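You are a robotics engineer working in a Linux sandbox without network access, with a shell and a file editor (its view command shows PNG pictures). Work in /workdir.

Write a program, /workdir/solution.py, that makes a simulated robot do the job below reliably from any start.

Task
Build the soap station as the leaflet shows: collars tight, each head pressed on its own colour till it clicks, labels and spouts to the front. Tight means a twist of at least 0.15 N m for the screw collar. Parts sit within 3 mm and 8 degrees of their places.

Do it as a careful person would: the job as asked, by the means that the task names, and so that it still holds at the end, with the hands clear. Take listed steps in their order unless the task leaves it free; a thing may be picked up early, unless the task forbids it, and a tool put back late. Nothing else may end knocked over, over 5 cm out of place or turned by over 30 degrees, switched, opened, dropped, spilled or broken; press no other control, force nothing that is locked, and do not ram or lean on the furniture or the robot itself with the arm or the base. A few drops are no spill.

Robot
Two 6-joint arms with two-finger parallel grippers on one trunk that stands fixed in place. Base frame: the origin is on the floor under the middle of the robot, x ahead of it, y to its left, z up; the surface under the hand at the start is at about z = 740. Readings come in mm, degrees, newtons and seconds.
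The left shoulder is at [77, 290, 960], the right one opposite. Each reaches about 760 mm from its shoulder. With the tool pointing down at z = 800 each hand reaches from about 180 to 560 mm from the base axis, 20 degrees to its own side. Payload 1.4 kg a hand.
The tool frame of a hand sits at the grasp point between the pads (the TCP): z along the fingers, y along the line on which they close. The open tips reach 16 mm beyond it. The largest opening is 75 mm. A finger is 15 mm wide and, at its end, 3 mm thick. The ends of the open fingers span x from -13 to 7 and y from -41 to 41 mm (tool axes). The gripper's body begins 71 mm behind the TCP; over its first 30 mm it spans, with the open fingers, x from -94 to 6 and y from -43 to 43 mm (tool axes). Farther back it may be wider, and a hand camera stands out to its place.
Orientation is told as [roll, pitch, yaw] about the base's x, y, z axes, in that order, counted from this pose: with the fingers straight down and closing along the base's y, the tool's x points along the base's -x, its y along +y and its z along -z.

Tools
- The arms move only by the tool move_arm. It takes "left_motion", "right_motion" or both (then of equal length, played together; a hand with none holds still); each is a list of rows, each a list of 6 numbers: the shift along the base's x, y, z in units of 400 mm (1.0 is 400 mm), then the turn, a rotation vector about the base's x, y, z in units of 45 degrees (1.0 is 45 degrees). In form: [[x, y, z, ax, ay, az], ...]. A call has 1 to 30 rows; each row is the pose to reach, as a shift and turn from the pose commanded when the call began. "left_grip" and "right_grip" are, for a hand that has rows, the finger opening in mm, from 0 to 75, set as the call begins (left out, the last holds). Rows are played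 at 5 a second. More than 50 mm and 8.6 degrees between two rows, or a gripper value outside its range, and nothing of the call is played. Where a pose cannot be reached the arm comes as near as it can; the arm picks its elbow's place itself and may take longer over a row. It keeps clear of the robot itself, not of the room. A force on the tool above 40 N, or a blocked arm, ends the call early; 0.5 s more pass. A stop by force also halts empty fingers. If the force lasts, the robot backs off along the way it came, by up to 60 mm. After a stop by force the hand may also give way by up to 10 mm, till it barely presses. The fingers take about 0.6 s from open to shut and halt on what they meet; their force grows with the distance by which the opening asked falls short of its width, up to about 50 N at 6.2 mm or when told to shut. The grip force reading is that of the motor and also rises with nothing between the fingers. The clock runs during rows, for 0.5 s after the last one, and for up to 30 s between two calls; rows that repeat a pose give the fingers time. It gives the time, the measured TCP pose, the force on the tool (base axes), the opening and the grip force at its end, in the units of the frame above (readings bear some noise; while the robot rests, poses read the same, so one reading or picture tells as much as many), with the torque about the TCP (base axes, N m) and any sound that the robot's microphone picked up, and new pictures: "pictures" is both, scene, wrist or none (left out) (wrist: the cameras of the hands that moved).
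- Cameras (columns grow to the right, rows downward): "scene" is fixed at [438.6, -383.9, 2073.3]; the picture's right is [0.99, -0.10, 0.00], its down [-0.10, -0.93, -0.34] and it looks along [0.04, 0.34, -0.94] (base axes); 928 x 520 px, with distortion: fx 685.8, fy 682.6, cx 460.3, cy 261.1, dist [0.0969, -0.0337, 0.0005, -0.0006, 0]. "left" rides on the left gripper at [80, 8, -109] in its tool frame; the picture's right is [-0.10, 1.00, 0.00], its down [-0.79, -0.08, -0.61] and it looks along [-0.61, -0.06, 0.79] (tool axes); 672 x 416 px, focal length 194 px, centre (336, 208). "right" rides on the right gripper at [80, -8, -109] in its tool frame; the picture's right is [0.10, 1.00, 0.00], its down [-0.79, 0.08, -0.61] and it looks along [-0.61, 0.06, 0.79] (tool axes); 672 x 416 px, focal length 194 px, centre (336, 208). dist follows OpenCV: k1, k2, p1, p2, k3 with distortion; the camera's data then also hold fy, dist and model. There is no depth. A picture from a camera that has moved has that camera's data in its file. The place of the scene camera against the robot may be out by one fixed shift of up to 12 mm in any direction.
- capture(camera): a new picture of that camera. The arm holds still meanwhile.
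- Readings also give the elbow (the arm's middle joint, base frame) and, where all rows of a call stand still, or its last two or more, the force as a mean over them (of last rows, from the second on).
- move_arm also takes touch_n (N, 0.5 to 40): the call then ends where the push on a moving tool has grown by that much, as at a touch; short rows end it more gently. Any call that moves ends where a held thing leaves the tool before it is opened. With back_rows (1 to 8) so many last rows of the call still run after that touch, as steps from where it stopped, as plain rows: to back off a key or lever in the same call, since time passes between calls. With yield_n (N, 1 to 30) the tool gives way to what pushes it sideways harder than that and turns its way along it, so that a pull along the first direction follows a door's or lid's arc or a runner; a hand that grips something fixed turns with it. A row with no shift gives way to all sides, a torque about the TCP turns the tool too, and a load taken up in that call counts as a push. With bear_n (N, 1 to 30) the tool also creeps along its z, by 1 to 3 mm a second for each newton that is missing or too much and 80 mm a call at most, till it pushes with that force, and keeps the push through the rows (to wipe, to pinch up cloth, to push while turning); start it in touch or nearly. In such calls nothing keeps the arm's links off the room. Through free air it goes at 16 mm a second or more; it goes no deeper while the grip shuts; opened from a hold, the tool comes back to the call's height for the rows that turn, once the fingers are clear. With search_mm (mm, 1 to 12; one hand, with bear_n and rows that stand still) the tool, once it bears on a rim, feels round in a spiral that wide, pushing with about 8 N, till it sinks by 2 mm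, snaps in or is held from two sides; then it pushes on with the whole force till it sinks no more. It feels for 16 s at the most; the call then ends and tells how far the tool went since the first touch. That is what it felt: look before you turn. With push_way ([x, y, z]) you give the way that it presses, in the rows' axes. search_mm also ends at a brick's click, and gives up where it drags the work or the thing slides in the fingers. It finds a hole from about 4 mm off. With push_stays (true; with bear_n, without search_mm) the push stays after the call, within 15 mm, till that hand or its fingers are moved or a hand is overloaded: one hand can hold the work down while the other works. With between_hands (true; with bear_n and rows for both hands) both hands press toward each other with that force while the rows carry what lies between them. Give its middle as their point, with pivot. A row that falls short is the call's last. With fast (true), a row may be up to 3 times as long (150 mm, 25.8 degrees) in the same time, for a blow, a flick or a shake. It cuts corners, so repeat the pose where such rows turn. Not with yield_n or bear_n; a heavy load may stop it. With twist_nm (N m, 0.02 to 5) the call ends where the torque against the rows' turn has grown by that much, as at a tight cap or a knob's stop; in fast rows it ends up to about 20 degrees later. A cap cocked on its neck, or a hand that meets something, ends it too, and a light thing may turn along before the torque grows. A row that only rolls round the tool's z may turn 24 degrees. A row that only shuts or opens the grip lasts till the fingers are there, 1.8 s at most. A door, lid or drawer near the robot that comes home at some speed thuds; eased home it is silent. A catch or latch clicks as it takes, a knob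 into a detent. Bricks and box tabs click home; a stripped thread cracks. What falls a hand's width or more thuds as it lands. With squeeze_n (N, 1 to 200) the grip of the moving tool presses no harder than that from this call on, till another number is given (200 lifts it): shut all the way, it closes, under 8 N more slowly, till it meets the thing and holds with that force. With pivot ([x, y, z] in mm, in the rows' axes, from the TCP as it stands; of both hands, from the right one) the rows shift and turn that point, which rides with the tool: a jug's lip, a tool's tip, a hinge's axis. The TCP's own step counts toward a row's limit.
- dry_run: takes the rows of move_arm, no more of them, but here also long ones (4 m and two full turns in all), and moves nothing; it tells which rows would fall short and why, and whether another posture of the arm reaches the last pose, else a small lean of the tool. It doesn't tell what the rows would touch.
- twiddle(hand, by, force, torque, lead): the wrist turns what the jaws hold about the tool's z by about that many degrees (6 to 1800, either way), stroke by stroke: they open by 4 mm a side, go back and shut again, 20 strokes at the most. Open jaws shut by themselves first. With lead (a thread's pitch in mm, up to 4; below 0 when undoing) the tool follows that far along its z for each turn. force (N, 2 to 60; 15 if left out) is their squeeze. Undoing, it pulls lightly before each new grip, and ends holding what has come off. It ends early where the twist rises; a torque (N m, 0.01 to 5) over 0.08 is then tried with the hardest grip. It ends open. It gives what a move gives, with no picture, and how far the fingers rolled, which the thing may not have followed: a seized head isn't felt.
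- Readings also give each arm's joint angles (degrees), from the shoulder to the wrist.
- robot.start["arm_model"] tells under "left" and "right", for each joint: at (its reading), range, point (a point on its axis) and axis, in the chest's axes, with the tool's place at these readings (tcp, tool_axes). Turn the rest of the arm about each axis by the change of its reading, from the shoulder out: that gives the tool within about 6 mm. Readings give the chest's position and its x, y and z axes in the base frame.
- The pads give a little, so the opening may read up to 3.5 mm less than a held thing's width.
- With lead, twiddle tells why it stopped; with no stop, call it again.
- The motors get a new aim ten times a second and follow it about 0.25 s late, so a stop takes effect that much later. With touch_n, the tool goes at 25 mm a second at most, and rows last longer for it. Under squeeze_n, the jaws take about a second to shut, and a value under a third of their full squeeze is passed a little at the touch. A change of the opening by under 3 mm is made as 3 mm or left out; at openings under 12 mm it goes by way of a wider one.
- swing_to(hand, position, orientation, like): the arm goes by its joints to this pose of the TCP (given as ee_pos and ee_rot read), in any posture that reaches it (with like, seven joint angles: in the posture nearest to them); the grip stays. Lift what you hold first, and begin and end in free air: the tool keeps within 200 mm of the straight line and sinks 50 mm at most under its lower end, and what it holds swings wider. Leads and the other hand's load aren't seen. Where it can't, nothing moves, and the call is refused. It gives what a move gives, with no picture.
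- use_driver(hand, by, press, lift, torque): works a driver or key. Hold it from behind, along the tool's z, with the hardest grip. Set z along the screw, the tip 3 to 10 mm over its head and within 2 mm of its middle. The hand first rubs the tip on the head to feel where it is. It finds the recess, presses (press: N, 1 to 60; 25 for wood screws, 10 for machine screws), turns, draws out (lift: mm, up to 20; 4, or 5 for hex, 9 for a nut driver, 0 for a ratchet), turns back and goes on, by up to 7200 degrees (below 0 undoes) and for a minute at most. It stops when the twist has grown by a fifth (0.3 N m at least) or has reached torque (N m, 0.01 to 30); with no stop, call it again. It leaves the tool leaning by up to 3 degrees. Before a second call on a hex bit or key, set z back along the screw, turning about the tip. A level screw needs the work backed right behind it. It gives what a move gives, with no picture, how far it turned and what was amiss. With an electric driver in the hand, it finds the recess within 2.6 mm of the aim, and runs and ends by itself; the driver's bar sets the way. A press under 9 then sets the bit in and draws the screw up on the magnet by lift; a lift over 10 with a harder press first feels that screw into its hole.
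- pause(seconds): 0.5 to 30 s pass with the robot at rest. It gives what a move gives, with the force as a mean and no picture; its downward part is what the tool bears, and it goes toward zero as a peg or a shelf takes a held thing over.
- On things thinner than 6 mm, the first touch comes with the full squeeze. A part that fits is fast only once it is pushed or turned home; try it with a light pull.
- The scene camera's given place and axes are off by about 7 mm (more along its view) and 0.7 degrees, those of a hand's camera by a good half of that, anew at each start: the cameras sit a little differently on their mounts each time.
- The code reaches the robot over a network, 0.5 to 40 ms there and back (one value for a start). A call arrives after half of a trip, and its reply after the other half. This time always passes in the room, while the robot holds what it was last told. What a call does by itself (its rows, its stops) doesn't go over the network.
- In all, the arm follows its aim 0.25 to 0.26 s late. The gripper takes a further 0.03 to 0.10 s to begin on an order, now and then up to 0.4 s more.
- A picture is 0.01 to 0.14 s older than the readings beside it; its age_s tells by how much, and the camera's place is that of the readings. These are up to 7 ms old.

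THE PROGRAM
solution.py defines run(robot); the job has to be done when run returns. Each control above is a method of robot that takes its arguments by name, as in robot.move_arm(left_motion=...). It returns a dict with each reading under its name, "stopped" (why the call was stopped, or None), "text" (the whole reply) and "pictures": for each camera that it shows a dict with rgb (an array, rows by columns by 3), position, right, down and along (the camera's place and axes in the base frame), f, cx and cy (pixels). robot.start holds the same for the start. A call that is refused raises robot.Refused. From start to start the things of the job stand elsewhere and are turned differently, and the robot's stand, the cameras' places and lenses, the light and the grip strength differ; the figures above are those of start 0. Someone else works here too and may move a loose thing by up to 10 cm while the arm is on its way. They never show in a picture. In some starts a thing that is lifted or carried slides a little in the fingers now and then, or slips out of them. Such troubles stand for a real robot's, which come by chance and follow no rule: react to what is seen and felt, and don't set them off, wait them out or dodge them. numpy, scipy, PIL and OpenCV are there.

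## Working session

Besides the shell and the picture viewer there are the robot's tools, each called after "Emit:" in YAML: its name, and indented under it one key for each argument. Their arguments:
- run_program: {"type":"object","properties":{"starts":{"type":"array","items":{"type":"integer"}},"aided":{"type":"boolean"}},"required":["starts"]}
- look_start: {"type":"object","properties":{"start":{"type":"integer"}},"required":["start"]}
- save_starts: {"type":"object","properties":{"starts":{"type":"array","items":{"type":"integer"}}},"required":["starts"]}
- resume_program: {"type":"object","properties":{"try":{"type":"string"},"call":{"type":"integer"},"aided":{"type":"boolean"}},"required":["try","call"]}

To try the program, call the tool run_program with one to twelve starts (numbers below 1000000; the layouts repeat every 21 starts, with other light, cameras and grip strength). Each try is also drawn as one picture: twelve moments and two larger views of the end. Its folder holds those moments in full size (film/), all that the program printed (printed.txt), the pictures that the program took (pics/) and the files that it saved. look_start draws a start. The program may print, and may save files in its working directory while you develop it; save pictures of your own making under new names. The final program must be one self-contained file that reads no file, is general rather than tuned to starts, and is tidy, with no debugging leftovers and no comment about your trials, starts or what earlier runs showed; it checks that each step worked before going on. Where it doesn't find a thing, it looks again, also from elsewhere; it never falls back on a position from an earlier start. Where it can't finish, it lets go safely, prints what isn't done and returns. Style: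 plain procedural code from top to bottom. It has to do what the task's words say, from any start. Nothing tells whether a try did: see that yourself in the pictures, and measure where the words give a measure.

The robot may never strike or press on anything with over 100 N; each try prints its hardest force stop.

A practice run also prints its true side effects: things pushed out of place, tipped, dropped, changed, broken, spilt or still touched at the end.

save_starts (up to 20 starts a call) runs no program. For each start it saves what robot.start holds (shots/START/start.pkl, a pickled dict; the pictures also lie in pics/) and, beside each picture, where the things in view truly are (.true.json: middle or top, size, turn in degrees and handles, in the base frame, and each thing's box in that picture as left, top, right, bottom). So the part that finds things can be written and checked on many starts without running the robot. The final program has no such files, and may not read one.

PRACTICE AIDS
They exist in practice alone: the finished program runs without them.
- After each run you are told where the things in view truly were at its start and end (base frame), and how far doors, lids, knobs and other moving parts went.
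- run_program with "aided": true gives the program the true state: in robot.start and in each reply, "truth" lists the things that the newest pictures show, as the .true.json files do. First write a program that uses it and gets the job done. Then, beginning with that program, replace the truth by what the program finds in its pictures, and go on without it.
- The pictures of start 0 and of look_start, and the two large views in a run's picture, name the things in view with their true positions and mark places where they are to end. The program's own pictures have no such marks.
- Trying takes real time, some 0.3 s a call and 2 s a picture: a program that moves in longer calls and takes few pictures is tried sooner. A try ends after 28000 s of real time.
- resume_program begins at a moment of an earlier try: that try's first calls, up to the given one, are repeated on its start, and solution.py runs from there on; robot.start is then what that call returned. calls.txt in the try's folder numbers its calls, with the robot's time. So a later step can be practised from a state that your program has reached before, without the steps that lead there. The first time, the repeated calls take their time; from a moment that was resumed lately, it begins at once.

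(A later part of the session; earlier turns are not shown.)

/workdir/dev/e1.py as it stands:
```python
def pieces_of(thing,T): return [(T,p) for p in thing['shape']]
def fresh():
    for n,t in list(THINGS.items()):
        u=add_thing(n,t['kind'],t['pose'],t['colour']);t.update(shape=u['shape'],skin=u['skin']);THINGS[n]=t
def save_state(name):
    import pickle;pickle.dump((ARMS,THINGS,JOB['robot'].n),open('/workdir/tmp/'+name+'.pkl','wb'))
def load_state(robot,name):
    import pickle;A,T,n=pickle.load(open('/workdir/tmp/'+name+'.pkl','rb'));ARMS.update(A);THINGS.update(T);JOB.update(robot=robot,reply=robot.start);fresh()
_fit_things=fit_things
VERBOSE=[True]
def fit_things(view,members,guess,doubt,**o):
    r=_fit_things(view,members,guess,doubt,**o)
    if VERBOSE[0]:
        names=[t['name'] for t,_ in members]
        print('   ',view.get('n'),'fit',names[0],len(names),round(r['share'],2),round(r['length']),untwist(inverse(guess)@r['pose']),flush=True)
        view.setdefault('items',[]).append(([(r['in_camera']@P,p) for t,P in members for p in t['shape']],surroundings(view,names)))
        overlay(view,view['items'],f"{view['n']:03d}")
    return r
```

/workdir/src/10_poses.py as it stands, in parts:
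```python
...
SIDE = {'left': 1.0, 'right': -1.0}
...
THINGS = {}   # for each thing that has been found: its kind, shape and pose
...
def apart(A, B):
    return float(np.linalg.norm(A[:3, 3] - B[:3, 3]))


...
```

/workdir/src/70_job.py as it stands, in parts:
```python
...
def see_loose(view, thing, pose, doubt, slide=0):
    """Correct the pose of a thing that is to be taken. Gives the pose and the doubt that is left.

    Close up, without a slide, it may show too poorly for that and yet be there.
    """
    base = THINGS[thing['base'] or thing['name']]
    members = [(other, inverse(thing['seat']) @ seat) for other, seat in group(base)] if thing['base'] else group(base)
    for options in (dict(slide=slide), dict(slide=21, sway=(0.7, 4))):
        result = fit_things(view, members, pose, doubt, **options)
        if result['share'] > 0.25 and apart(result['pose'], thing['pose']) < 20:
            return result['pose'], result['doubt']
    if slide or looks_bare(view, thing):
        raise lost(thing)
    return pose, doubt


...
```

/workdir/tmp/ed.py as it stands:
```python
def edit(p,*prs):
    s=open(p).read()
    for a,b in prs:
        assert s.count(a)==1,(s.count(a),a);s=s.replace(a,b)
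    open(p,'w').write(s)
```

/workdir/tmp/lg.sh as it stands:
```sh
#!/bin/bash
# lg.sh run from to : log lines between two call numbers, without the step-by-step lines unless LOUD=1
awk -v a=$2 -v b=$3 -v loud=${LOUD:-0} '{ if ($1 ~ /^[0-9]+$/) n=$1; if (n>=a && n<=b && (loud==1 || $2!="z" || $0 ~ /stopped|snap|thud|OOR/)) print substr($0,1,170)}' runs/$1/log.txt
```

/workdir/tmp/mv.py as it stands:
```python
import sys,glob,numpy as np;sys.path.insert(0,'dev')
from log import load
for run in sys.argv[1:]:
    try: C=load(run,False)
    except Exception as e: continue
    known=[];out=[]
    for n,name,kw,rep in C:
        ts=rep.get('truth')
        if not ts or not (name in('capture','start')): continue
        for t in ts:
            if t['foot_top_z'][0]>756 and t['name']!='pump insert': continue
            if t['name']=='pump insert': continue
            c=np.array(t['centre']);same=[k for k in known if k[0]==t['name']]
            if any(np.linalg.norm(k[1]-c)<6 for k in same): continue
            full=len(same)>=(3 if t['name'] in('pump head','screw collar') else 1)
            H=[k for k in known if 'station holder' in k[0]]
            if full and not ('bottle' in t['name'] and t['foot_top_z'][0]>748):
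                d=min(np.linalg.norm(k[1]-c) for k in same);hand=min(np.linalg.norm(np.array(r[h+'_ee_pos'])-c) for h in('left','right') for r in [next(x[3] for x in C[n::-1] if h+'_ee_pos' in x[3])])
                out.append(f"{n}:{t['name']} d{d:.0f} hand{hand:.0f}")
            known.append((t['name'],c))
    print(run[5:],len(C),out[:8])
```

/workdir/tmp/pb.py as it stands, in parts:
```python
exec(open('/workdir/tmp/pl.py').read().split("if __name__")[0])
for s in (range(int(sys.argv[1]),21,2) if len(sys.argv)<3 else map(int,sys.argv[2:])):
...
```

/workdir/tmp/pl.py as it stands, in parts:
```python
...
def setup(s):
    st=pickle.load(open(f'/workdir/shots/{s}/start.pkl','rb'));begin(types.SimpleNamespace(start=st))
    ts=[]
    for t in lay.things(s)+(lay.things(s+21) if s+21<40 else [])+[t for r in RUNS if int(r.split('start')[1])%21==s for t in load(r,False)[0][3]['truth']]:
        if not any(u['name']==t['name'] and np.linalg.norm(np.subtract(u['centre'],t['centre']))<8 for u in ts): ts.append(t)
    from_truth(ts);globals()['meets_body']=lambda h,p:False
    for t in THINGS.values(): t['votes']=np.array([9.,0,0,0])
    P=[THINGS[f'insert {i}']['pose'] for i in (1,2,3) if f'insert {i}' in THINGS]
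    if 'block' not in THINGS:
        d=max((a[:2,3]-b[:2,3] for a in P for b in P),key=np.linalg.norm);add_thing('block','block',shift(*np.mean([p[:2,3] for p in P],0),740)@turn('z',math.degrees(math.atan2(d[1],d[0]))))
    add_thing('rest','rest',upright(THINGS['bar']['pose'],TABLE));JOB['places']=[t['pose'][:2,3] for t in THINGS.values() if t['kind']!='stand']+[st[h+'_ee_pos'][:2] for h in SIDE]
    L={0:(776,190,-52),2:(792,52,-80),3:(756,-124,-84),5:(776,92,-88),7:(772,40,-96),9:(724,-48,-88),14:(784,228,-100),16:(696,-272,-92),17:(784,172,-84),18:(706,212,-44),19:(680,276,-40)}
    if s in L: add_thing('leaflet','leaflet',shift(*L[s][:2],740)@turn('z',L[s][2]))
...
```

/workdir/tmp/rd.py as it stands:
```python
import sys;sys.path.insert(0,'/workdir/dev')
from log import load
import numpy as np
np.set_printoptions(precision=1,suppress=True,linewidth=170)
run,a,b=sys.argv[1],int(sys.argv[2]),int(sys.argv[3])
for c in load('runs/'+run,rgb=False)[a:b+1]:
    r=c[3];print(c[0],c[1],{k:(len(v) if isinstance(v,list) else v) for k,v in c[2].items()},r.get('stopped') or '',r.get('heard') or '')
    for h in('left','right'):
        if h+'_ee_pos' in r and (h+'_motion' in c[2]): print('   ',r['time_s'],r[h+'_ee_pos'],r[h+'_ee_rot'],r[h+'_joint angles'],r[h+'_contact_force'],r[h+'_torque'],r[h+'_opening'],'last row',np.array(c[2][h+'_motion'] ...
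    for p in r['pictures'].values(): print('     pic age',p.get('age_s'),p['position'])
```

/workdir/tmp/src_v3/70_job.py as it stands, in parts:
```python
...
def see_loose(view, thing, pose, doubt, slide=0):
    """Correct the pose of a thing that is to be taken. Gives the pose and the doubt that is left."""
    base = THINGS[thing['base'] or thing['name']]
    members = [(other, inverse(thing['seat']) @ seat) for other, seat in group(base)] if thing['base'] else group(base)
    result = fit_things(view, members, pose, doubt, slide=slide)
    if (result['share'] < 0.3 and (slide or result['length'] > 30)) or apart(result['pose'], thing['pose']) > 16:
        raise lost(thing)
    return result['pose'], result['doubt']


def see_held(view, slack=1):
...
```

```bash
cd /workdir && python - <<'E'
exec(open('tmp/ed.py').read())
edit('src/70_job.py',
('''    for options in (dict(slide=slide), dict(slide=21, sway=(0.7, 4))):
        result = fit_things(view, members, pose, doubt, **options)
        if result['share'] > 0.25 and apart(result['pose'], thing['pose']) < 20:
            return result['pose'], result['doubt']
''','''    result = fit_things(view, members, pose, doubt, slide=slide)
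    if result['share'] < 0.25 and result['length'] > 40:
        result = fit_things(view, members, pose, doubt, slide=21, sway=(0.7, 4))
    if result['share'] > 0.25 and apart(result['pose'], thing['pose']) < 20:
        return result['pose'], result['doubt']
'''))
edit('tmp/pl.py',("[st[h+'_ee_pos'][:2] for h in SIDE]","[(THINGS['holder']['pose'][:2,3]+st[h+'_ee_pos'][:2])/2 for h in SIDE]"))
E
python build.py dev/aid.py dev/e1.py dev/e2.py; export OMP_NUM_THREADS=1; (python tmp/pl.py 0 & python tmp/pl.py 1; wait) 2>&1 | sort -n
```

```text
0  boL:4/40 boL:2/20 boR:0/0 baL:9/30 inL:23/70 inR:23/78 inR:24/85 coR:10/40 coR:3/20 coR:5/40 heL*RELAY:15/-20 heR:7/40 heL:11/-20 heR:2/20 20 s
1  boL:0/0 boL:5/40 boLn:16/50 baL:6/0 inR:21/50 inR:20/40 inR:20/40 coL:5/40 coL:2/-10 coR:3/20 heL:16/50 heL:13/-10 heL:2/20 17 s
2  boLn:9/30 boL:1/10 boLn:10/50 baR*RELAY:21/45s-10 baL:6/15 inR:20/40 inR:20/40 inR:19/30 coR:4/-20 coR:4/30 coR:3/20 heL*RELAY:6/40 heR:2/20 heL:8/0 heL:8/-20 24 s
3  boL:2/10 boL:5/50 boL*RELAY:3/30 boR:0/0 baR:20/30s-10 inR:20/40 inR:20/40 inR:20/40 coR:4/30 coR:3/20 coR:2/10 heL:2/20 heL*RELAY:4/10 heR:3/20 heL*RELAY:7/0 heL:4/30 28 s
4  boL:3/-10 boL:1/10 boL:1/0 baL:6/15 inR:20/40 inR:19/30 inR:19/30 coL:1/0 coR:4/30 coR:3/20 heL:1/10 heL:1/10 heL:2/20 19 s
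5  boL:5/50 boL:6/60 boL:6/10 baL*RELAY:27/45s18 baL:6/15 inR:20/40 inR:21/50 inR:20/40 coL:4/30 coL:5/40 coR:5/40 heL:4/40 heL:14/0 heL:3/20 20 s
6  boL:3/10 boL:0/0 boLn:9/40 baL*RELAY:17/45s10 baL:4/15 inR:19/30 inR:20/40 inR:20/40 coL:3/20 coL:5/40 coR:4/30 heL:3/30 heL:5/40 heL:2/20 19 s
7  boLn:7/20 boLn:15/78 boL*RELAY:7/40 boR:3/20 baL*RELAY:44/47t24s10 baL:4/15 inR:21/50 inR:21/50 inR:21/50 coR:3/20 coR:5/40 coR:4/30 heL:3/30 heL:2/10 heL:2/20 21 s
8  boL:6/60 boL:3/30 boLn:9/40 baL*RELAY:20/45 baR:6/15 inR:20/40 inR:20/40 inR:21/50 coR:4/30 coR:3/20 coR:3/-10 heL:4/30 heL:3/30 heL:4/40 18 s
9  boL:4/40 boL:3/20 boL:3/30 baR:4/15 inR:20/40 inR:20/40 inR:19/30 coR:1/0 coR:1/0 coR:1/0 heL*RELAY:2/0 heR:1/10 heR:4/40 heR:3/30 28 s
10  boL:1/0 boL:2/20 boLn:11/50 baL*RELAY:30/45s18 baL:5/15 inR:21/50 inR:20/40 inR:20/40 coL:3/20 coR:4/30 coR:3/20 heL:3/10 heL:2/20 heL*RELAY:4/0 heL:4/30 19 s
11  boL:7/20 boL:4/30 boLn:7/20 baL:10/-30 inR:20/40 inR:19/30 inR:18/20 coL:3/20 coR:10/-10 coR:3/20 heL:6/20 heL:2/20 heL:3/30 17 s
12  boL:14/-10 boRn:8/-20 boL:5/10 baR*RELAY:21/45s-10 baL:8/15 inR:21/40 inR:19/30 inR:20/40 coR:5/40 coR:3/20 coR:4/30 heL:2/20 heL*RELAY:5/0 heL:4/40 heL:13/50 20 s
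13  boL*RELAY:7/60 boL:0/0 boL:4/30 boL:6/0 baL:13/30 inR:21/50 inR:21/50 inR:22/50 coL:5/40 coR:4/30 coR:3/20 heL:2/20 heL:2/20 heL:3/20 16 s
14  boLn:7/20 boL:4/40 boL:1/0 baL*RELAY:30/14t17 baL:4/15 inR:22/60 inR:21/50 inR:20/40 coL:4/-20 coL:2/10 coL:3/20 heL:7/-20 heL:6/0 heL:6/-10 24 s
15  boR:1/10 boL*RELAY:6/40 boL:1/10 boL:3/30 baR*RELAY:21/45s-10 baR:8/15 inR:18/20 inR:20/40 inR:19/30 coR:3/20 coR:4/30 coR:3/20 heR:4/30 heL:4/20 heL:3/30 21 s
16  boL:6/60 boR:0/0 boLn:10/50 baR:3/0 inR:19/30 inR:20/40 inR:20/40 coR:1/0 coR:1/0 coR:2/10 heR:3/30 heR:2/20 heR:4/10 20 s
17  boL:0/0 boL*RELAY:6/50 boL:1/0 boLn:8/30 baL*RELAY:17/45s10 baL:5/15 inR:21/50 inR:20/40 inR:19/30 coL:2/10 coL:4/30 coR:4/30 heL*RELAY:2/0 heL:2/20 heL:2/20 heL:3/30 26 s
18  boL:4/20 boL:1/10 boL:0/0 baL:9/30 inR:23/78 inR:23/78 inR:23/78 coR:5/40 coR:5/40 coR:5/40 heL:10/-20 heL:6/-20 heL:14/50 15 s
19  boLn:7/10 boL:0/0 boL:0/0 baL:6/15 inL:23/78 inR:27/85 inR:24/85 coR:4/30 coR:3/20 coR:3/20 heL:4/-30 heL:3/0 heL:0/0 20 s
20  boL*RELAY:5/0 boL:5/40 boL:5/-20 boL:3/30 baR*RELAY:19/45s-10 baR:4/15 inR:20/40 inR:20/40 inR:20/40 coR:2/10 coR:4/30 coR:3/20 heL:6/40 heL:3/30 heL:4/30 20 s
```

Emit:
run_program:
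  starts: [137,138,135,141,142,143,145,146]
  aided: true

```text
start 137: the program ran to its end; ended at 1321 s after 871 calls; force stops 0; side effects: none; picture: runs/033_start137/film.png
truly, at the start (base frame, mm): soap station holder middle [440.0, 32.0, 799.0], turned -99.0 degrees; locking bar middle [558.0, 52.0, 757.0], turned -94.0 degrees; soap bottle middle [558.0, 251.0, 799.0], turned 138.0 degrees; pump insert middle [536.0, -215.0, 808.0], turned -94.0 degrees; lotion bottle middle [564.0, 346.0, 799.0], turned -158.0 degrees; pump insert middle [531.0, -275.0, 808.0], turned -94.0 degrees; gel bottle middle [551.0, 425.0, 799.0], turned -66.0 degrees; pump insert middle [526.0, -335.0, 808.0], turned -94.0 degrees; screw collar middle [350.0, -155.0, 749.0], turned -101.0 degrees; pump head middle [434.0, 255.0, 749.0], turned 131.0 degrees; screw collar middle [537.0, -147.0, 749.0], turned 10.0 degrees; pump head middle [413.0, 356.0, 749.0], turned -63.0 degrees; screw collar middle [434.0, -212.0, 749.0], turned -94.0 degrees; pump head middle [439.0, 474.0, 749.0], turned 12.0 degrees; pump holder middle [531.0, -275.0, 790.0], turned -94.0 degrees; bar rest middle [558.0, 52.0, 746.0], turned -94.0 degrees
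truly, at the end (base frame, mm): soap station holder middle [440.0, 32.0, 799.0], turned -99.0 degrees; locking bar middle [440.0, 31.0, 848.0], turned -99.0 degrees; soap bottle middle [452.0, 107.0, 811.0], turned -99.0 degrees; lotion bottle middle [440.0, 32.0, 811.0], turned -98.0 degrees; pump insert middle [440.0, 32.0, 838.0], turned -96.0 degrees; gel bottle middle [429.0, -43.0, 811.0], turned -99.0 degrees; pump insert middle [452.0, 107.0, 838.0], turned -101.0 degrees; screw collar middle [452.0, 107.0, 867.0], turned -114.0 degrees; pump head middle [439.0, 109.0, 901.0], turned -99.0 degrees; screw collar middle [429.0, -43.0, 867.0], turned 35.0 degrees; pump head middle [427.0, 34.0, 901.0], turned -99.0 degrees; screw collar middle [440.0, 32.0, 867.0], turned -102.0 degrees; pump head middle [416.0, -41.0, 901.0], turned -99.0 degrees; pump holder middle [531.0, -275.0, 790.0], turned -94.0 degrees
871 871 END 1321 s; fitted 13

start 138: the program ran to its end; ended at 1458 s after 932 calls; force stops 0; side effects: none; picture: runs/033_start138/film.png
truly, at the start (base frame, mm): soap station holder middle [477.0, 30.0, 799.0], turned -89.0 degrees; locking bar middle [591.0, 6.0, 757.0], turned -93.0 degrees; soap bottle middle [593.0, 285.0, 799.0], turned 119.0 degrees; pump insert middle [577.0, -246.0, 808.0], turned -93.0 degrees; lotion bottle middle [313.0, 333.0, 799.0], turned 118.0 degrees; pump insert middle [574.0, -306.0, 808.0], turned -93.0 degrees; gel bottle middle [333.0, -56.0, 799.0], turned 80.0 degrees; pump insert middle [572.0, -366.0, 808.0], turned -93.0 degrees; screw collar middle [453.0, -151.0, 749.0], turned 38.0 degrees; pump head middle [350.0, 194.0, 749.0], turned -107.0 degrees; screw collar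 middle [318.0, -297.0, 749.0], turned -85.0 degrees; pump head middle [499.0, 210.0, 749.0], turned -111.0 degrees; screw collar middle [369.0, -359.0, 749.0], turned -88.0 degrees; pump head middle [533.0, 370.0, 749.0], turned 138.0 degrees; pump holder middle [574.0, -306.0, 790.0], turned -93.0 degrees
truly, at the end (base frame, mm): soap station holder middle [477.0, 30.0, 799.0], turned -89.0 degrees; locking bar middle [477.0, 29.0, 848.0], turned -89.0 degrees; soap bottle middle [476.0, 105.0, 811.0], turned -89.0 degrees; pump insert middle [478.0, 29.0, 838.0], turned -169.0 degrees; lotion bottle middle [478.0, 29.0, 811.0], turned -89.0 degrees; pump insert middle [478.0, -45.0, 838.0], turned -101.0 degrees; gel bottle middle [478.0, -45.0, 811.0], turned -89.0 degrees; pump insert middle [476.0, 105.0, 838.0], turned -88.0 degrees; screw collar middle [476.0, 105.0, 867.0], turned 28.0 degrees; pump head middle [462.0, 105.0, 901.0], turned -89.0 degrees; screw collar middle [478.0, 29.0, 867.0], turned 138.0 degrees; pump head middle [464.0, 29.0, 901.0], turned -89.0 degrees; screw collar middle [478.0, -45.0, 867.0], turned 119.0 degrees; pump head middle [465.0, -45.0, 901.0], turned -89.0 degrees; pump holder middle [574.0, -306.0, 790.0], turned -93.0 degrees
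553 Trouble: the collar 3 is no longer where it was
932 932 END 1458 s; fitted 13

start 135: the program ran to its end; ended at 1618 s after 1023 calls; force stops 0; side effects: none; picture: runs/033_start135/film.png
truly, at the start (base frame, mm): soap station holder middle [365.0, -143.0, 799.0], turned -75.0 degrees; locking bar middle [555.0, -154.0, 757.0], turned -100.0 degrees; soap bottle middle [539.0, 51.0, 799.0], turned 21.0 degrees; pump insert middle [630.0, -354.0, 808.0], turned -125.0 degrees; lotion bottle middle [533.0, 322.0, 799.0], turned 71.0 degrees; pump insert middle [596.0, -403.0, 808.0], turned -125.0 degrees; gel bottle middle [540.0, 159.0, 799.0], turned -30.0 degrees; pump insert middle [561.0, -452.0, 808.0], turned -125.0 degrees; screw collar middle [306.0, -364.0, 749.0], turned -164.0 degrees; pump head middle [448.0, 61.0, 749.0], turned -117.0 degrees; screw collar middle [447.0, -345.0, 749.0], turned -65.0 degrees; pump head middle [416.0, 159.0, 749.0], turned -83.0 degrees; screw collar middle [363.0, -385.0, 749.0], turned -82.0 degrees; pump head middle [437.0, 294.0, 749.0], turned 154.0 degrees; pump holder middle [596.0, -403.0, 790.0], turned -125.0 degrees; bar rest middle [555.0, -154.0, 746.0], turned -100.0 degrees
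truly, at the end (base frame, mm): soap station holder middle [389.0, -47.0, 799.0], turned -76.0 degrees; locking bar middle [389.0, -46.0, 848.0], turned -76.0 degrees; soap bottle middle [370.0, 26.0, 811.0], turned -76.0 degrees; lotion bottle middle [389.0, -48.0, 811.0], turned -76.0 degrees; pump insert middle [388.0, -48.0, 838.0], turned -116.0 degrees; gel bottle middle [408.0, -120.0, 811.0], turned -76.0 degrees; pump insert middle [408.0, -120.0, 838.0], turned -132.0 degrees; screw collar middle [389.0, -48.0, 867.0], turned -169.0 degrees; pump head middle [357.0, 23.0, 901.0], turned -75.0 degrees; screw collar middle [408.0, -120.0, 867.0], turned -71.0 degrees; pump head middle [376.0, -51.0, 901.0], turned -76.0 degrees; screw collar middle [370.0, 26.0, 867.0], turned -97.0 degrees; pump head middle [395.0, -123.0, 901.0], turned -76.0 degrees; pump holder middle [596.0, -403.0, 790.0], turned -125.0 degrees
85 Trouble: the holder is no longer where it was
214 Trouble: the orange bottle slipped out of the fingers
1023 1023 END 1618 s; fitted 13

start 141: the program ran to its end; ended at 1630 s after 1051 calls; force stops 0; side effects: none; picture: runs/033_start141/film.png
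truly, at the start (base frame, mm): soap station holder middle [474.0, -24.0, 799.0], turned -91.0 degrees; locking bar middle [592.0, -41.0, 757.0], turned -89.0 degrees; soap bottle middle [650.0, 172.0, 799.0], turned 89.0 degrees; pump insert middle [535.0, -242.0, 808.0], turned -64.0 degrees; lotion bottle middle [633.0, 324.0, 799.0], turned -83.0 degrees; pump insert middle [561.0, -296.0, 808.0], turned -64.0 degrees; gel bottle middle [371.0, -36.0, 799.0], turned -145.0 degrees; pump insert middle [587.0, -350.0, 808.0], turned -64.0 degrees; screw collar middle [304.0, -246.0, 749.0], turned -124.0 degrees; pump head middle [484.0, 163.0, 749.0], turned -62.0 degrees; screw collar middle [424.0, -213.0, 749.0], turned -55.0 degrees; pump head middle [312.0, 125.0, 749.0], turned -59.0 degrees; screw collar middle [435.0, -285.0, 749.0], turned -107.0 degrees; pump head middle [302.0, 216.0, 749.0], turned -67.0 degrees; pump holder middle [561.0, -296.0, 790.0], turned -64.0 degrees; bar rest middle [592.0, -41.0, 746.0], turned -89.0 degrees
truly, at the end (base frame, mm): soap station holder middle [474.0, -24.0, 799.0], turned -91.0 degrees; locking bar middle [474.0, -25.0, 848.0], turned -91.0 degrees; soap bottle middle [475.0, 50.0, 811.0], turned -91.0 degrees; pump insert middle [473.0, -99.0, 838.0], turned -62.0 degrees; lotion bottle middle [474.0, -24.0, 811.0], turned -91.0 degrees; pump insert middle [474.0, -24.0, 838.0], turned -55.0 degrees; gel bottle middle [473.0, -100.0, 811.0], turned -91.0 degrees; screw collar middle [473.0, -100.0, 867.0], turned -132.0 degrees; pump head middle [462.0, 51.0, 901.0], turned -91.0 degrees; screw collar middle [474.0, -24.0, 867.0], turned -66.0 degrees; pump head middle [461.0, -24.0, 901.0], turned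 -91.0 degrees; screw collar middle [475.0, 50.0, 867.0], turned -112.0 degrees; pump head middle [460.0, -99.0, 901.0], turned -91.0 degrees; pump holder middle [561.0, -296.0, 790.0], turned -64.0 degrees
250 Trouble: the holder is no longer where it was
353 Trouble: the holder is no longer where it was
1051 1051 END 1630 s; fitted 13

start 142: the program ran to its end; ended at 1370 s after 893 calls; force stops 0; side effects: none; picture: runs/033_start142/film.png
truly, at the start (base frame, mm): soap station holder middle [418.0, -198.0, 799.0], turned -86.0 degrees; locking bar middle [543.0, -184.0, 757.0], turned -76.0 degrees; soap bottle middle [671.0, 87.0, 799.0], turned -94.0 degrees; pump insert middle [581.0, -403.0, 808.0], turned -87.0 degrees; lotion bottle middle [253.0, -160.0, 799.0], turned -116.0 degrees; pump insert middle [584.0, -463.0, 808.0], turned -87.0 degrees; gel bottle middle [542.0, 98.0, 799.0], turned 19.0 degrees; pump insert middle [588.0, -523.0, 808.0], turned -87.0 degrees; screw collar middle [455.0, -415.0, 749.0], turned -109.0 degrees; pump head middle [314.0, -35.0, 749.0], turned 58.0 degrees; screw collar middle [360.0, -387.0, 749.0], turned -140.0 degrees; pump head middle [464.0, 22.0, 749.0], turned -115.0 degrees; screw collar middle [273.0, -547.0, 749.0], turned 133.0 degrees; pump head middle [307.0, 197.0, 749.0], turned -33.0 degrees; bar rest middle [543.0, -184.0, 746.0], turned -76.0 degrees
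truly, at the end (base frame, mm): soap station holder middle [418.0, -198.0, 799.0], turned -86.0 degrees; locking bar middle [418.0, -198.0, 848.0], turned -86.0 degrees; soap bottle middle [414.0, -122.0, 811.0], turned -86.0 degrees; pump insert middle [422.0, -273.0, 838.0], turned -85.0 degrees; lotion bottle middle [419.0, -198.0, 811.0], turned -86.0 degrees; pump insert middle [414.0, -122.0, 838.0], turned -85.0 degrees; gel bottle middle [423.0, -273.0, 811.0], turned -86.0 degrees; pump insert middle [418.0, -198.0, 838.0], turned -85.0 degrees; screw collar middle [414.0, -122.0, 867.0], turned -118.0 degrees; pump head middle [401.0, -123.0, 901.0], turned -86.0 degrees; screw collar middle [419.0, -198.0, 867.0], turned -159.0 degrees; pump head middle [405.0, -198.0, 901.0], turned -86.0 degrees; screw collar middle [423.0, -273.0, 867.0], turned -175.0 degrees; pump head middle [410.0, -274.0, 901.0], turned -86.0 degrees; pump holder middle [584.0, -463.0, 790.0], turned -87.0 degrees; bar rest middle [543.0, -184.0, 746.0], turned -76.0 degrees
205 Trouble: the holder is no longer where it was
893 893 END 1370 s; fitted 13

start 143: the program ran to its end; ended at 975 s after 635 calls; force stops 0; side effects: none; picture: runs/033_start143/film.png
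truly, at the start (base frame, mm): soap station holder middle [470.0, 94.0, 799.0], turned -90.0 degrees; locking bar middle [598.0, 43.0, 757.0], turned -88.0 degrees; soap bottle middle [344.0, 322.0, 799.0], turned -101.0 degrees; pump insert middle [623.0, -150.0, 808.0], turned -100.0 degrees; lotion bottle middle [651.0, 533.0, 799.0], turned 87.0 degrees; pump insert middle [613.0, -209.0, 808.0], turned -100.0 degrees; gel bottle middle [607.0, 286.0, 799.0], turned 11.0 degrees; pump insert middle [602.0, -268.0, 808.0], turned -100.0 degrees; screw collar middle [376.0, 2.0, 749.0], turned -140.0 degrees; pump head middle [460.0, 305.0, 749.0], turned 69.0 degrees; screw collar middle [441.0, -160.0, 749.0], turned -125.0 degrees; pump head middle [497.0, 403.0, 749.0], turned -118.0 degrees; screw collar middle [483.0, -263.0, 749.0], turned -128.0 degrees; pump head middle [449.0, 514.0, 749.0], turned -17.0 degrees; bar rest middle [598.0, 43.0, 746.0], turned -88.0 degrees; pump holder middle [613.0, -209.0, 790.0], turned -100.0 degrees
truly, at the end (base frame, mm): soap station holder middle [470.0, 94.0, 799.0], turned -90.0 degrees; locking bar middle [471.0, 17.0, 860.0], turned -91.0 degrees; soap bottle middle [471.0, 168.0, 811.0], turned -90.0 degrees; pump insert middle [629.0, -188.0, 808.0], turned -102.0 degrees; lotion bottle middle [470.0, 93.0, 811.0], turned -91.0 degrees; pump insert middle [617.0, -247.0, 808.0], turned -102.0 degrees; gel bottle middle [469.0, 18.0, 811.0], turned -90.0 degrees; pump insert middle [605.0, -305.0, 808.0], turned -102.0 degrees; screw collar middle [376.0, 2.0, 749.0], turned -140.0 degrees; pump head middle [460.0, 305.0, 749.0], turned 69.0 degrees; screw collar middle [441.0, -160.0, 749.0], turned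 -125.0 degrees; pump head middle [497.0, 403.0, 749.0], turned -118.0 degrees; screw collar middle [483.0, -263.0, 749.0], turned -128.0 degrees; pump head middle [449.0, 514.0, 749.0], turned -17.0 degrees; pump holder middle [617.0, -247.0, 790.0], turned -102.0 degrees
161 Trouble: the purple bottle does not go in
180 Trouble: the purple bottle is no longer where it was
265 Trouble: the purple bottle slipped out of the fingers
529 Trouble: the holder is no longer where it was
634 Not done: the holder is nowhere to be seen, and the steps after it are left
635 635 END 975 s; fitted 4

start 145: the program ran to its end; ended at 1272 s after 809 calls; force stops 0; side effects: none; picture: runs/033_start145/film.png
truly, at the start (base frame, mm): soap station holder middle [351.0, 23.0, 799.0], turned -36.0 degrees; locking bar middle [575.0, 154.0, 757.0], turned -20.0 degrees; soap bottle middle [355.0, 371.0, 799.0], turned -50.0 degrees; pump insert middle [756.0, 52.0, 808.0], turned -78.0 degrees; lotion bottle middle [424.0, 310.0, 799.0], turned 72.0 degrees; pump insert middle [768.0, -7.0, 808.0], turned -78.0 degrees; gel bottle middle [448.0, 403.0, 799.0], turned 130.0 degrees; pump insert middle [781.0, -65.0, 808.0], turned -78.0 degrees; screw collar middle [587.0, -53.0, 749.0], turned 1.0 degrees; pump head middle [345.0, 196.0, 749.0], turned -63.0 degrees; screw collar middle [564.0, -167.0, 749.0], turned -51.0 degrees; pump head middle [311.0, 280.0, 749.0], turned 87.0 degrees; screw collar middle [609.0, -264.0, 749.0], turned 114.0 degrees; pump head middle [245.0, 445.0, 749.0], turned -30.0 degrees; bar rest middle [575.0, 154.0, 746.0], turned -20.0 degrees; soap station leaflet middle [738.0, 349.0, 873.0], turned -40.0 degrees
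truly, at the end (base frame, mm): soap station holder middle [351.0, 23.0, 799.0], turned -36.0 degrees; locking bar middle [351.0, 24.0, 848.0], turned -36.0 degrees; soap bottle middle [291.0, 66.0, 811.0], turned -36.0 degrees; pump insert middle [412.0, -22.0, 838.0], turned -64.0 degrees; lotion bottle middle [352.0, 23.0, 811.0], turned -36.0 degrees; gel bottle middle [412.0, -22.0, 811.0], turned -36.0 degrees; pump insert middle [351.0, 24.0, 838.0], turned -97.0 degrees; screw collar middle [352.0, 23.0, 867.0], turned -9.0 degrees; pump head middle [283.0, 55.0, 901.0], turned -36.0 degrees; screw collar middle [412.0, -22.0, 867.0], turned -69.0 degrees; pump head middle [344.0, 13.0, 901.0], turned -36.0 degrees; screw collar middle [291.0, 66.0, 867.0], turned 110.0 degrees; pump head middle [404.0, -33.0, 901.0], turned -36.0 degrees; kitchen roll middle [410.0, 834.0, 855.0], turned -45.0 degrees
809 809 END 1272 s; fitted 13

start 146: the program ran to its end; ended at 1682 s after 1116 calls; force stops 0; side effects: none; picture: runs/033_start146/film.png
truly, at the start (base frame, mm): soap station holder middle [459.0, -61.0, 799.0], turned -97.0 degrees; locking bar middle [612.0, -24.0, 757.0], turned -96.0 degrees; soap bottle middle [266.0, 251.0, 799.0], turned 117.0 degrees; pump insert middle [615.0, -288.0, 808.0], turned -97.0 degrees; lotion bottle middle [626.0, 182.0, 799.0], turned -8.0 degrees; pump insert middle [608.0, -347.0, 808.0], turned -97.0 degrees; gel bottle middle [383.0, 380.0, 799.0], turned 176.0 degrees; pump insert middle [601.0, -407.0, 808.0], turned -97.0 degrees; screw collar middle [334.0, -250.0, 749.0], turned 105.0 degrees; pump head middle [462.0, 148.0, 749.0], turned -175.0 degrees; screw collar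 middle [517.0, -280.0, 749.0], turned 142.0 degrees; pump head middle [382.0, 131.0, 749.0], turned -110.0 degrees; screw collar middle [297.0, -358.0, 749.0], turned 175.0 degrees; pump head middle [560.0, 321.0, 749.0], turned -17.0 degrees; pump holder middle [608.0, -347.0, 790.0], turned -97.0 degrees; bar rest middle [612.0, -24.0, 746.0], turned -96.0 degrees
truly, at the end (base frame, mm): soap station holder middle [459.0, -61.0, 799.0], turned -97.0 degrees; locking bar middle [459.0, -62.0, 848.0], turned -97.0 degrees; soap bottle middle [468.0, 13.0, 811.0], turned -97.0 degrees; pump insert middle [459.0, -62.0, 838.0], turned -98.0 degrees; lotion bottle middle [459.0, -62.0, 811.0], turned -97.0 degrees; pump insert middle [449.0, -134.0, 838.0], turned -94.0 degrees; gel bottle middle [449.0, -135.0, 811.0], turned -98.0 degrees; pump insert middle [469.0, 13.0, 838.0], turned -95.0 degrees; screw collar middle [459.0, -62.0, 867.0], turned 101.0 degrees; pump head middle [455.0, 15.0, 901.0], turned -97.0 degrees; screw collar middle [468.0, 13.0, 867.0], turned 133.0 degrees; pump head middle [446.0, -60.0, 901.0], turned -97.0 degrees; screw collar middle [449.0, -135.0, 867.0], turned -30.0 degrees; pump head middle [436.0, -133.0, 901.0], turned -97.0 degrees; pump holder middle [608.0, -347.0, 790.0], turned -97.0 degrees
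234 Trouble: the holder is no longer where it was
341 Trouble: the holder is no longer where it was
1116 1116 END 1682 s; fitted 13
```

```bash
cd /workdir; cp -r src tmp/src_v4; tmp/lg.sh 033_start143 95 182 | cut -c1-150 | head -70
```

```text
    100 TRUE soap bottle on holder [-74.   1.] foot 26.0 yaw -1 tilt 32
    100 fit purple bottle 1 0.07 77 [-0.3 -2.4 -3.6  5.5  0.2  5.2]
101 line_up [-18.  415.2 826.2 -72.   -0.2   0.1]
    104 TRUE soap bottle on holder [-68.   1.] foot 30.0 yaw 0 tilt 33
    104 fit purple bottle 1 0.07 83 [-0.1 -1.8 -1.8  4.1  0.3  0.5]
    104 fit holder 1 0.66 163 [ 0.4 -0.6 -0.3  2.9 -1.1  0.9]
    EST purple bottle [-90.5   1.6  51.6] 0.6 ERR bottle [-18.7   0.6  17.7] lean -3
105 lower 
    115 TRUE soap bottle on holder [-73.   1.] foot 28.0 yaw 0 tilt 35
    115 fit purple bottle 1 0.07 81 [-0.  -1.8 -2.3  4.7  0.2  3.8]
116 line_up [-18.  415.2 826.2 -72.   -0.2   0.1]
    119 TRUE soap bottle on holder [-67.   1.] foot 32.0 yaw 0 tilt 35
    119 fit purple bottle 1 0.07 85 [-0.  -1.6 -2.7  2.8  0.2  0.3]
    119 fit holder 1 0.65 173 [ 0.4 -0.4 -0.3  2.9 -1.1  0.9]
    EST purple bottle [-89.7   0.7  51.5] 0.5 ERR bottle [-19.5  -0.1  16.6] lean -3
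120 lower 
    130 TRUE soap bottle on holder [-72.   0.] foot 29.0 yaw 0 tilt 37
    130 fit purple bottle 1 0.04 83 [-0.4  0.7 -4.9  2.3  0.1 -4.7]
131 line_up [-18.  415.2 826.2 -72.   -0.2   0.1]
    134 TRUE soap bottle on holder [-67.   0.] foot 33.0 yaw 0 tilt 37
    134 fit purple bottle 1 0.07 87 [-0.2 -2.6 -1.7  4.4  0.1  0.7]
    134 fit holder 1 0.67 174 [ 0.5 -0.5 -0.2  2.5 -0.8  0.8]
    EST purple bottle [-90.2   0.2  51.4] 0.6 ERR bottle [-19.9   0.5  15.5] lean -3
135 lower 
    145 TRUE soap bottle on holder [-60.   2.] foot 28.0 yaw 0 tilt 42
    145 fit purple bottle 1 0.06 87 [-0.   0.3 -2.5  0.5  0.2 -1. ]
146 line_up [-18.  415.2 826.2 -72.   -0.2   0.1]
    149 TRUE soap bottle on holder [-55.   2.] foot 33.0 yaw 0 tilt 43
    149 fit purple bottle 1 0.09 87 [-0.1 -0.3 -1.1  0.  -0.3 -4. ]
    149 fit holder 1 0.63 192 [ 0.4 -0.1 -0.2  0.9 -1.2  1.2]
    EST purple bottle [-77.7   1.9  47.4] 0.3 ERR bottle [-22.   -0.1  13.6] lean -1
150 lower 
    160 TRUE soap bottle on holder [-60.  -2.] foot 28.0 yaw 0 tilt 42
    160 fit purple bottle 1 0.09 85 [-0.1 -2.   1.2  3.3 -0.3 -0.2]
Trouble: the purple bottle does not go in
161 state 230 s cpu 31
161 set_down 
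    164 TRUE soap bottle on holder [-206. -134.] foot 58.0 yaw -10 tilt 44
    164 fit purple bottle 1 0.03 99 [ 0.1  0.3  7.1  0.  -0.3  0. ]
164 lower 
174 let_go 
176 take left purple bottle w48 [  5.3 264.1 814.1  74.2  -0.3  -0. ] in thing [-180.    0.    0.]
    180 TRUE soap bottle on holder [-201. -131.] foot 0.0 yaw 169 tilt 90
180 take_stock 
Trouble: the purple bottle is no longer where it was
181 state 264 s cpu 33
181 search purple bottle
```

```bash
cd /workdir && for a in "141 244 250" "141 345 353" "142 198 205" "146 228 234" "146 333 341" "143 520 529"; do set -- $a; echo == $1; tmp/lg.sh 033_start$1 $2 $3 | cut -c1-140 | grep -v "HELD\|state\|search"; done; grep -c SWING runs/033_*/log.txt; python tmp/mv.py runs/033_*
```

```text
== 141
    246 TRUE locking bar on holder [  1.7 -40. ] foot 139.0 yaw 0 tilt 1
    246 fit bar 1 0.82 170 [ 0.1  0.   0.  -0.1 -0.   0.2]
    246 fit holder 4 0.51 166 [ 0.1  0.6  0.9 -2.5 -0.2  0.7]
    EST bar [  1.3 -40.  141.6] 179.4 ERR bar [ 0.5 -0.   2.1] lean 15
    250 TRUE locking bar on holder [-1. -2.] foot 135.0 yaw 0 tilt 0
    250 fit bar 1 0.62 154 [-0.2 -0.1 -0.   0.2  0.1 -0.3]
    250 fit holder 4 0.16 104 [ 0.1 -0.1 -0.3  2.   1.5  0.3]
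    250 fit holder 4 0.14 86 [ 0.5  0.1  0.2 -1.1 -1.2 -1.9]
    250 fit holder 4 0.14 86 [ 0.3  0.7 -1.1 -2.7 -0.3 -2.5]
Trouble: the holder is no longer where it was
250 set_down 
== 141
    346 TRUE locking bar on holder [36.   1.6] foot 175.0 yaw 0 tilt 1
    346 fit bar 1 0.76 181 [-0.3 -0.3 -0.1 -0.5  0.4  0.4]
346 line_up [ 34.  488.8 854.9  54.9  14.7  -0. ]
    349 TRUE locking bar on holder [  1.7 -41. ] foot 139.0 yaw 0 tilt 1
    349 fit bar 1 0.81 171 [ 0.1  0.   0.  -0.1 -0.   0.1]
    349 fit holder 4 0.53 169 [ 0.   0.6  0.9 -3.9  0.8  0.3]
    EST bar [  1.6 -41.7 142.2] 179.4 ERR bar [0.2 0.7 1.6] lean 15
    353 TRUE locking bar on holder [ 0. -1.] foot 137.0 yaw 0 tilt 0
    353 fit bar 1 0.64 157 [-0.2 -0.1 -0.   0.2  0.  -0.2]
    353 fit holder 4 0.17 102 [ 0.1 -0.1 -0.3  1.7  1.6  0.7]
    353 fit holder 4 0.14 92 [-0.1  0.5 -1.1 -2.6  0.6  1. ]
    353 fit holder 4 0.16 90 [-0.3  1.2 -1.5 -4.   0.4  1.3]
Trouble: the holder is no longer where it was
353 set_down 
== 142
    201 TRUE locking bar on holder [  0.2 -40.1] foot 143.0 yaw 0 tilt 0
    201 fit bar 1 0.75 157 [ 0.7 -0.1  0.  -0.   0.1 -0.1]
    201 fit holder 4 0.5 195 [ 0.1  0.   0.1  0.1  0.1 -1. ]
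    EST bar [ -0.1 -40.4 144. ] -179.9 ERR bar [0.3 0.2 0.5] lean 0
    205 TRUE locking bar on holder [-2.1 -0.9] foot 136.0 yaw 0 tilt 1
    205 fit bar 1 0.56 173 [ 0.2 -0.1 -0.   0.1  0.  -0.1]
    205 fit holder 4 0.12 105 [ 0.2 -0.   0.   0.5  1.7 -0.2]
    205 fit holder 4 0.13 101 [ 0.7 -0.3 -0.   2.7  1.8 -1.4]
    205 fit holder 4 0.12 103 [ 0.8 -0.4 -0.1  3.2  1.7 -0.1]
Trouble: the holder is no longer where it was
205 set_down 
== 146
    230 TRUE locking bar on holder [ -1.2 -39.4] foot 142.0 yaw -1 tilt 0
    230 fit bar 1 0.76 171 [ 0.   0.   0.  -0.1 -0.1  0.1]
    230 fit holder 4 0.47 170 [ 0.2 -0.1  0.2  0.9 -0.4 -0.1]
    EST bar [ -1.1 -39.8 143.1] -179.9 ERR bar [-0.1  0.3  0.5] lean 15
    234 TRUE locking bar on holder [-0.9 -1.1] foot 138.0 yaw -1 tilt 0
    234 fit bar 1 0.6 178 [-0.9  0.  -0.   0.2 -0.1 -0.2]
    234 fit holder 4 0.16 95 [ 0.2 -0.1 -0.   1.2  0.9 -0.5]
    234 fit holder 4 0.16 95 [0.5 0.1 0.  0.4 1.  0.2]
    234 fit holder 4 0.15 98 [ 1.8 -0.6 -0.1  1.3  1.6 -0.8]
Trouble: the holder is no longer where it was
234 set_down 
== 146
    333 TRUE locking bar on holder [ 3.2 39.7] foot 143.0 yaw 0 tilt 0
    333 fit bar 1 0.66 177 [-0.1  0.  -0.  -0.1  0.   0.2]
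    333 fit holder 4 0.43 209 [-0.1  0.6 -0.2 -3.   0.1  1.6]
    EST bar [  2.3  38.9 143.8] -179.7 ERR bar [0.9 0.8 0.3] lean 15
    337 TRUE locking bar on holder [ -2.2 -39.6] foot 142.0 yaw -1 tilt 0
    337 fit bar 1 0.76 174 [-0. -0.  0. -0. -0.  0.]
    337 fit holder 4 0.49 167 [ 0.2 -0.1  0.1  1.1 -0.4 -0.5]
    EST bar [ -1.8 -40.3 142.6] 180.0 ERR bar [-0.3  0.7  0.1] lean 15
    341 TRUE locking bar on holder [ 0.1 -1. ] foot 138.0 yaw -1 tilt 0
    341 fit bar 1 0.59 172 [ 0.  -0.  -0.   0.1 -0.  -0.1]
    341 fit holder 4 0.14 101 [ 0.2 -0.1  0.   0.9  0.8 -0.1]
    341 fit holder 4 0.14 100 [0.4 0.  0.1 0.1 0.7 0.6]
    341 fit holder 4 0.14 101 [ 0.4  0.2  0.1 -0.2  0.6  1.1]
Trouble: the holder is no longer where it was
341 set_down 
== 143
521 check 
    523 TRUE locking bar on holder [77.  1.] foot 102.0 yaw -1 tilt 5
    523 fit holder 5 0.36 458 [-0.  -0.  -0.4 -0.1 -1.   0.7]
    523 fit bar 1 0.55 205 [ 0.8  5.7 -0.3  0.3 -1.1  5.3]
    526 TRUE locking bar on holder [77.  1.] foot 102.0 yaw -1 tilt 5
    526 fit holder 5 0.43 747 [ 0.9  0.2 -0.1  1.5  3.7  2.1]
    526 fit bar 1 0.35 174 [ 1.1  3.4  1.   0.1 -0.5  7.2]
    529 TRUE locking bar on holder [77.  1.] foot 102.0 yaw -1 tilt 5
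    529 fit holder 5 0.16 415 [ 0.1  0.   0.1 -1.2  4.1  2.3]
    529 fit holder 5 0.16 414 [ 0.1  0.   0.  -1.4  4.1  2.4]
Trouble: the holder is no longer where it was
runs/033_start135/log.txt:1
runs/033_start137/log.txt:3
runs/033_start138/log.txt:1
runs/033_start141/log.txt:2
runs/033_start142/log.txt:3
runs/033_start143/log.txt:3
runs/033_start145/log.txt:2
runs/033_start146/log.txt:3
033_start135 1024 ['64:soap station holder d99 hand184', '219:lotion bottle d104 hand433', '313:lotion bottle d625 hand114']
033_start137 872 ['92:soap bottle d25 hand82']
033_start138 933 ['553:screw collar d31 hand74', '810:pump head d101 hand48']
033_start141 1052 ['127:soap bottle d391 hand88']
033_start142 894 []
033_start143 636 ['180:soap bottle d44 hand128', '456:locking bar d62 hand79', '456:bar rest d50 hand79', '456:pump holder d38 hand286']
033_start145 810 []
033_start146 1117 []
```

```bash
cd /workdir && LOUD=1 tmp/lg.sh 033_start143 66 100 | cut -c1-140 | head -60; python tmp/rd.py 033_start143 78 90 | cut -c1-200
```

```text
    67 TRUE soap bottle on holder [-228. -126.] foot 0.0 yaw -11 tilt 0
    67 fit purple bottle 1 0.58 121 [-0.  -0.2  0.1  0.5 -1.8  1.3]
    71 TRUE soap bottle on holder [-223. -128.] foot 41.0 yaw -11 tilt 0
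    71 fit purple bottle 1 0.28 101 [  0.1   3.3   1.   -0.   -0.  -13.5]
    HELD z 67.4
71 line_up [-18.  415.2 826.2 -72.   -0.2   0.1]
    74 TRUE soap bottle on holder [-77.   0.] foot 29.0 yaw -1 tilt 8
    74 fit purple bottle 1 0.1 89 [-0.2  0.2 -1.9  2.8  0.1 -4.4]
    HELD z 57.1
    74 fit holder 1 0.67 166 [ 0.2 -0.3 -0.2  2.2 -1.3 -0.5]
    EST purple bottle [-88.6  -0.4  58.1] -0.1 ERR bottle [-8.7 -0.4 26.2] lean -3
75 lower 
      76 z 131.5 lag [-0.7  8.7  4.3] yaw -73 F [-1.4, 4.6, 3.9] Mz -0.03 op 47.7   
      77 z 131.1 lag [-0.6  8.8  6.9] yaw -73 F [-2.6, 2.7, 7.1] Mz -0.06 op 47.7   
      78 z 129.4 lag [-0.8  9.3  8.2] yaw -73 F [0.1, 2.2, 12.9] Mz -0.01 op 47.7   
      79 z 127.5 lag [-0.7 10.1  9.3] yaw -73 F [-2.3, 5.9, 16.4] Mz -0.07 op 47.7   
      80 z 123.9 lag [-0.8 14.7  8.8] yaw -74 F [1.7, 5.9, 17.4] Mz 0.0 op 47.9   
      81 z 120.5 lag [-0.8 18.3  8.4] yaw -74 F [-1.9, 8.0, 20.4] Mz -0.01 op 47.7   
      82 z 119.2 lag [-1.  18.3 11.1] yaw -74 F [0.8, 5.4, 25.9] Mz 0.02 op 47.7   
      83 z 121.7 lag [-0.5 18.2  3.6] yaw -74 F [-1.3, 7.1, 12.1] Mz 0.0 op 47.7   
    85 TRUE soap bottle on holder [-83.   0.] foot 22.0 yaw 0 tilt 20
    85 fit purple bottle 1 0.09 88 [ -0.9   2.1  -1.   -0.3  -0.3 -10.7]
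    HELD z 47.9
86 line_up [-18.  415.2 826.2 -72.   -0.2   0.1]
    89 TRUE soap bottle on holder [-76.   1.] foot 24.0 yaw 0 tilt 22
    89 fit purple bottle 1 0.09 87 [-0.2 -1.6 -4.5  4.5  0.2  1.8]
    HELD z 51.8
    89 fit holder 1 0.66 158 [ 0.4 -0.5 -0.3  3.2 -0.8  1.3]
    EST purple bottle [-95.2   0.7  51.3] 0.9 ERR bottle [-15.   -0.3  22.3] lean -4
90 lower 
      91 z 130.2 lag [0.8 8.1 1.3] yaw -72 F [-1.4, 2.9, -0.6] Mz 0.08 op 47.7   
      92 z 129.6 lag [0.5 7.7 3.8] yaw -72 F [5.6, 0.3, 6.1] Mz 0.02 op 47.7   
      93 z 128.5 lag [0.2 7.1 5.7] yaw -72 F [-2.7, 4.6, 5.9] Mz -0.03 op 47.7   
      94 z 127.9 lag [0.  6.6 8.1] yaw -72 F [-4.5, 5.6, 10.6] Mz 0.02 op 47.7   
      95 z 126.0 lag [-0.1  7.1  9.3] yaw -73 F [0.3, 5.4, 18.4] Mz -0.01 op 47.9   
      96 z 122.4 lag [-0.2 12.4  8.6] yaw -73 F [-1.9, 7.0, 18.8] Mz -0.06 op 47.9   
      97 z 118.8 lag [-0.3 16.4  9.1] yaw -74 F [-2.8, 8.8, 19.9] Mz -0.01 op 47.9   
      98 z 120.6 lag [ 0.1 16.3  2.9] yaw -73 F [-4.7, 8.8, 8.1] Mz 0.04 op 47.7   
    100 TRUE soap bottle on holder [-74.   1.] foot 26.0 yaw -1 tilt 32
    100 fit purple bottle 1 0.07 77 [-0.3 -2.4 -3.6  5.5  0.2  5.2]
    HELD z 46.7
78 move_arm {'left_motion': 4}  
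    139.4 [467.3, 163.9, 872.2] [6.3, 1.3, -89.9] [25.3, 37.0, 0.0, 80.7, 57.1, 93.9, -64.8] [0.1, 2.2, 12.9] [-0.18, 0.28, -0.01] 47.7 last row [ 0.3 -4.4 -5.1 -0.8  0.1  0. ]
79 move_arm {'left_motion': 4}  
    140.7 [467.4, 164.9, 870.1] [6.3, 2.0, -89.6] [25.4, 37.5, 0.0, 80.5, 57.3, 94.6, -64.5] [-2.3, 5.9, 16.4] [-0.23, 0.18, -0.07] 47.7 last row [ 0.4 -4.8 -5.5 -0.9  0.1  0.1]
80 move_arm {'left_motion': 4}  
    142.0 [467.3, 169.7, 866.3] [6.2, 3.0, -89.2] [25.2, 37.8, 0.0, 81.1, 56.8, 95.4, -64.4] [1.7, 5.9, 17.4] [-0.22, 0.41, 0.0] 47.9 last row [ 0.3 -2.9 -5.8 -1.1  0.1 -0. ]
81 move_arm {'left_motion': 4}  
    143.3 [467.2, 173.4, 862.8] [6.3, 4.1, -89.1] [25.1, 38.2, 0.0, 81.5, 56.4, 96.4, -64.4] [-1.9, 8.0, 20.4] [-0.16, 0.29, -0.01] 47.7 last row [ 0.4 -0.  -5.6 -0.2  0.1 -0.1]
82 move_arm {'left_motion': 4}  
    144.7 [467.0, 173.3, 861.5] [6.4, 4.4, -89.1] [25.2, 38.2, 0.0, 81.8, 56.2, 96.7, -64.3] [0.8, 5.4, 25.9] [-0.1, 0.45, 0.02] 47.7 last row [ 0.  -0.1 -4.  -0.   0.  -0. ]
83 move_arm {'left_motion': 4}  
    146.0 [467.5, 173.3, 864.0] [6.5, 4.3, -88.9] [25.2, 38.1, 0.0, 81.4, 56.5, 96.7, -64.2] [-1.3, 7.1, 12.1] [0.11, -0.06, 0.0] 47.7 last row [-0.1  0.1 10.1  0.  -0.   0. ]
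84 pause {'seconds': 0.5}  
85 capture {'camera': 'left'}  
     pic age 0.039 [460.2 245.  978.2]
86 move_arm {'left_motion': 3}  
    148.2 [467.6, 171.3, 864.9] [6.4, 3.8, -88.8] [25.2, 38.0, 0.0, 81.2, 56.7, 96.2, -64.1] [-4.8, 8.6, 8.3] [0.24, -0.03, -0.03] 47.7 last row [-0.  0.  3.  0. -0.  0.]
87 move_arm {'left_motion': 5}  
    149.7 [468.8, 169.0, 868.3] [6.2, 2.3, -88.8] [24.9, 37.8, 0.0, 80.4, 57.2, 94.8, -64.3] [4.8, 0.3, 1.9] [0.2, -0.07, 0.08] 47.7 last row [ 0.2 13.8 10.6  3.3 -0.2  0.2]
88 pause {'seconds': 0.5}  
89 capture {'camera': 'left'}  
     pic age 0.034 [462.  244.8 980.1]
90 move_arm {'left_motion': 3}  
    152.0 [468.9, 166.5, 869.2] [6.4, 1.9, -89.1] [25.1, 37.6, 0.0, 80.5, 56.9, 94.5, -64.3] [4.3, 0.8, 2.4] [0.18, -0.03, 0.09] 47.7 last row [-1.  -2.7  0.9 -0.5 -0.4 -0.3]
```

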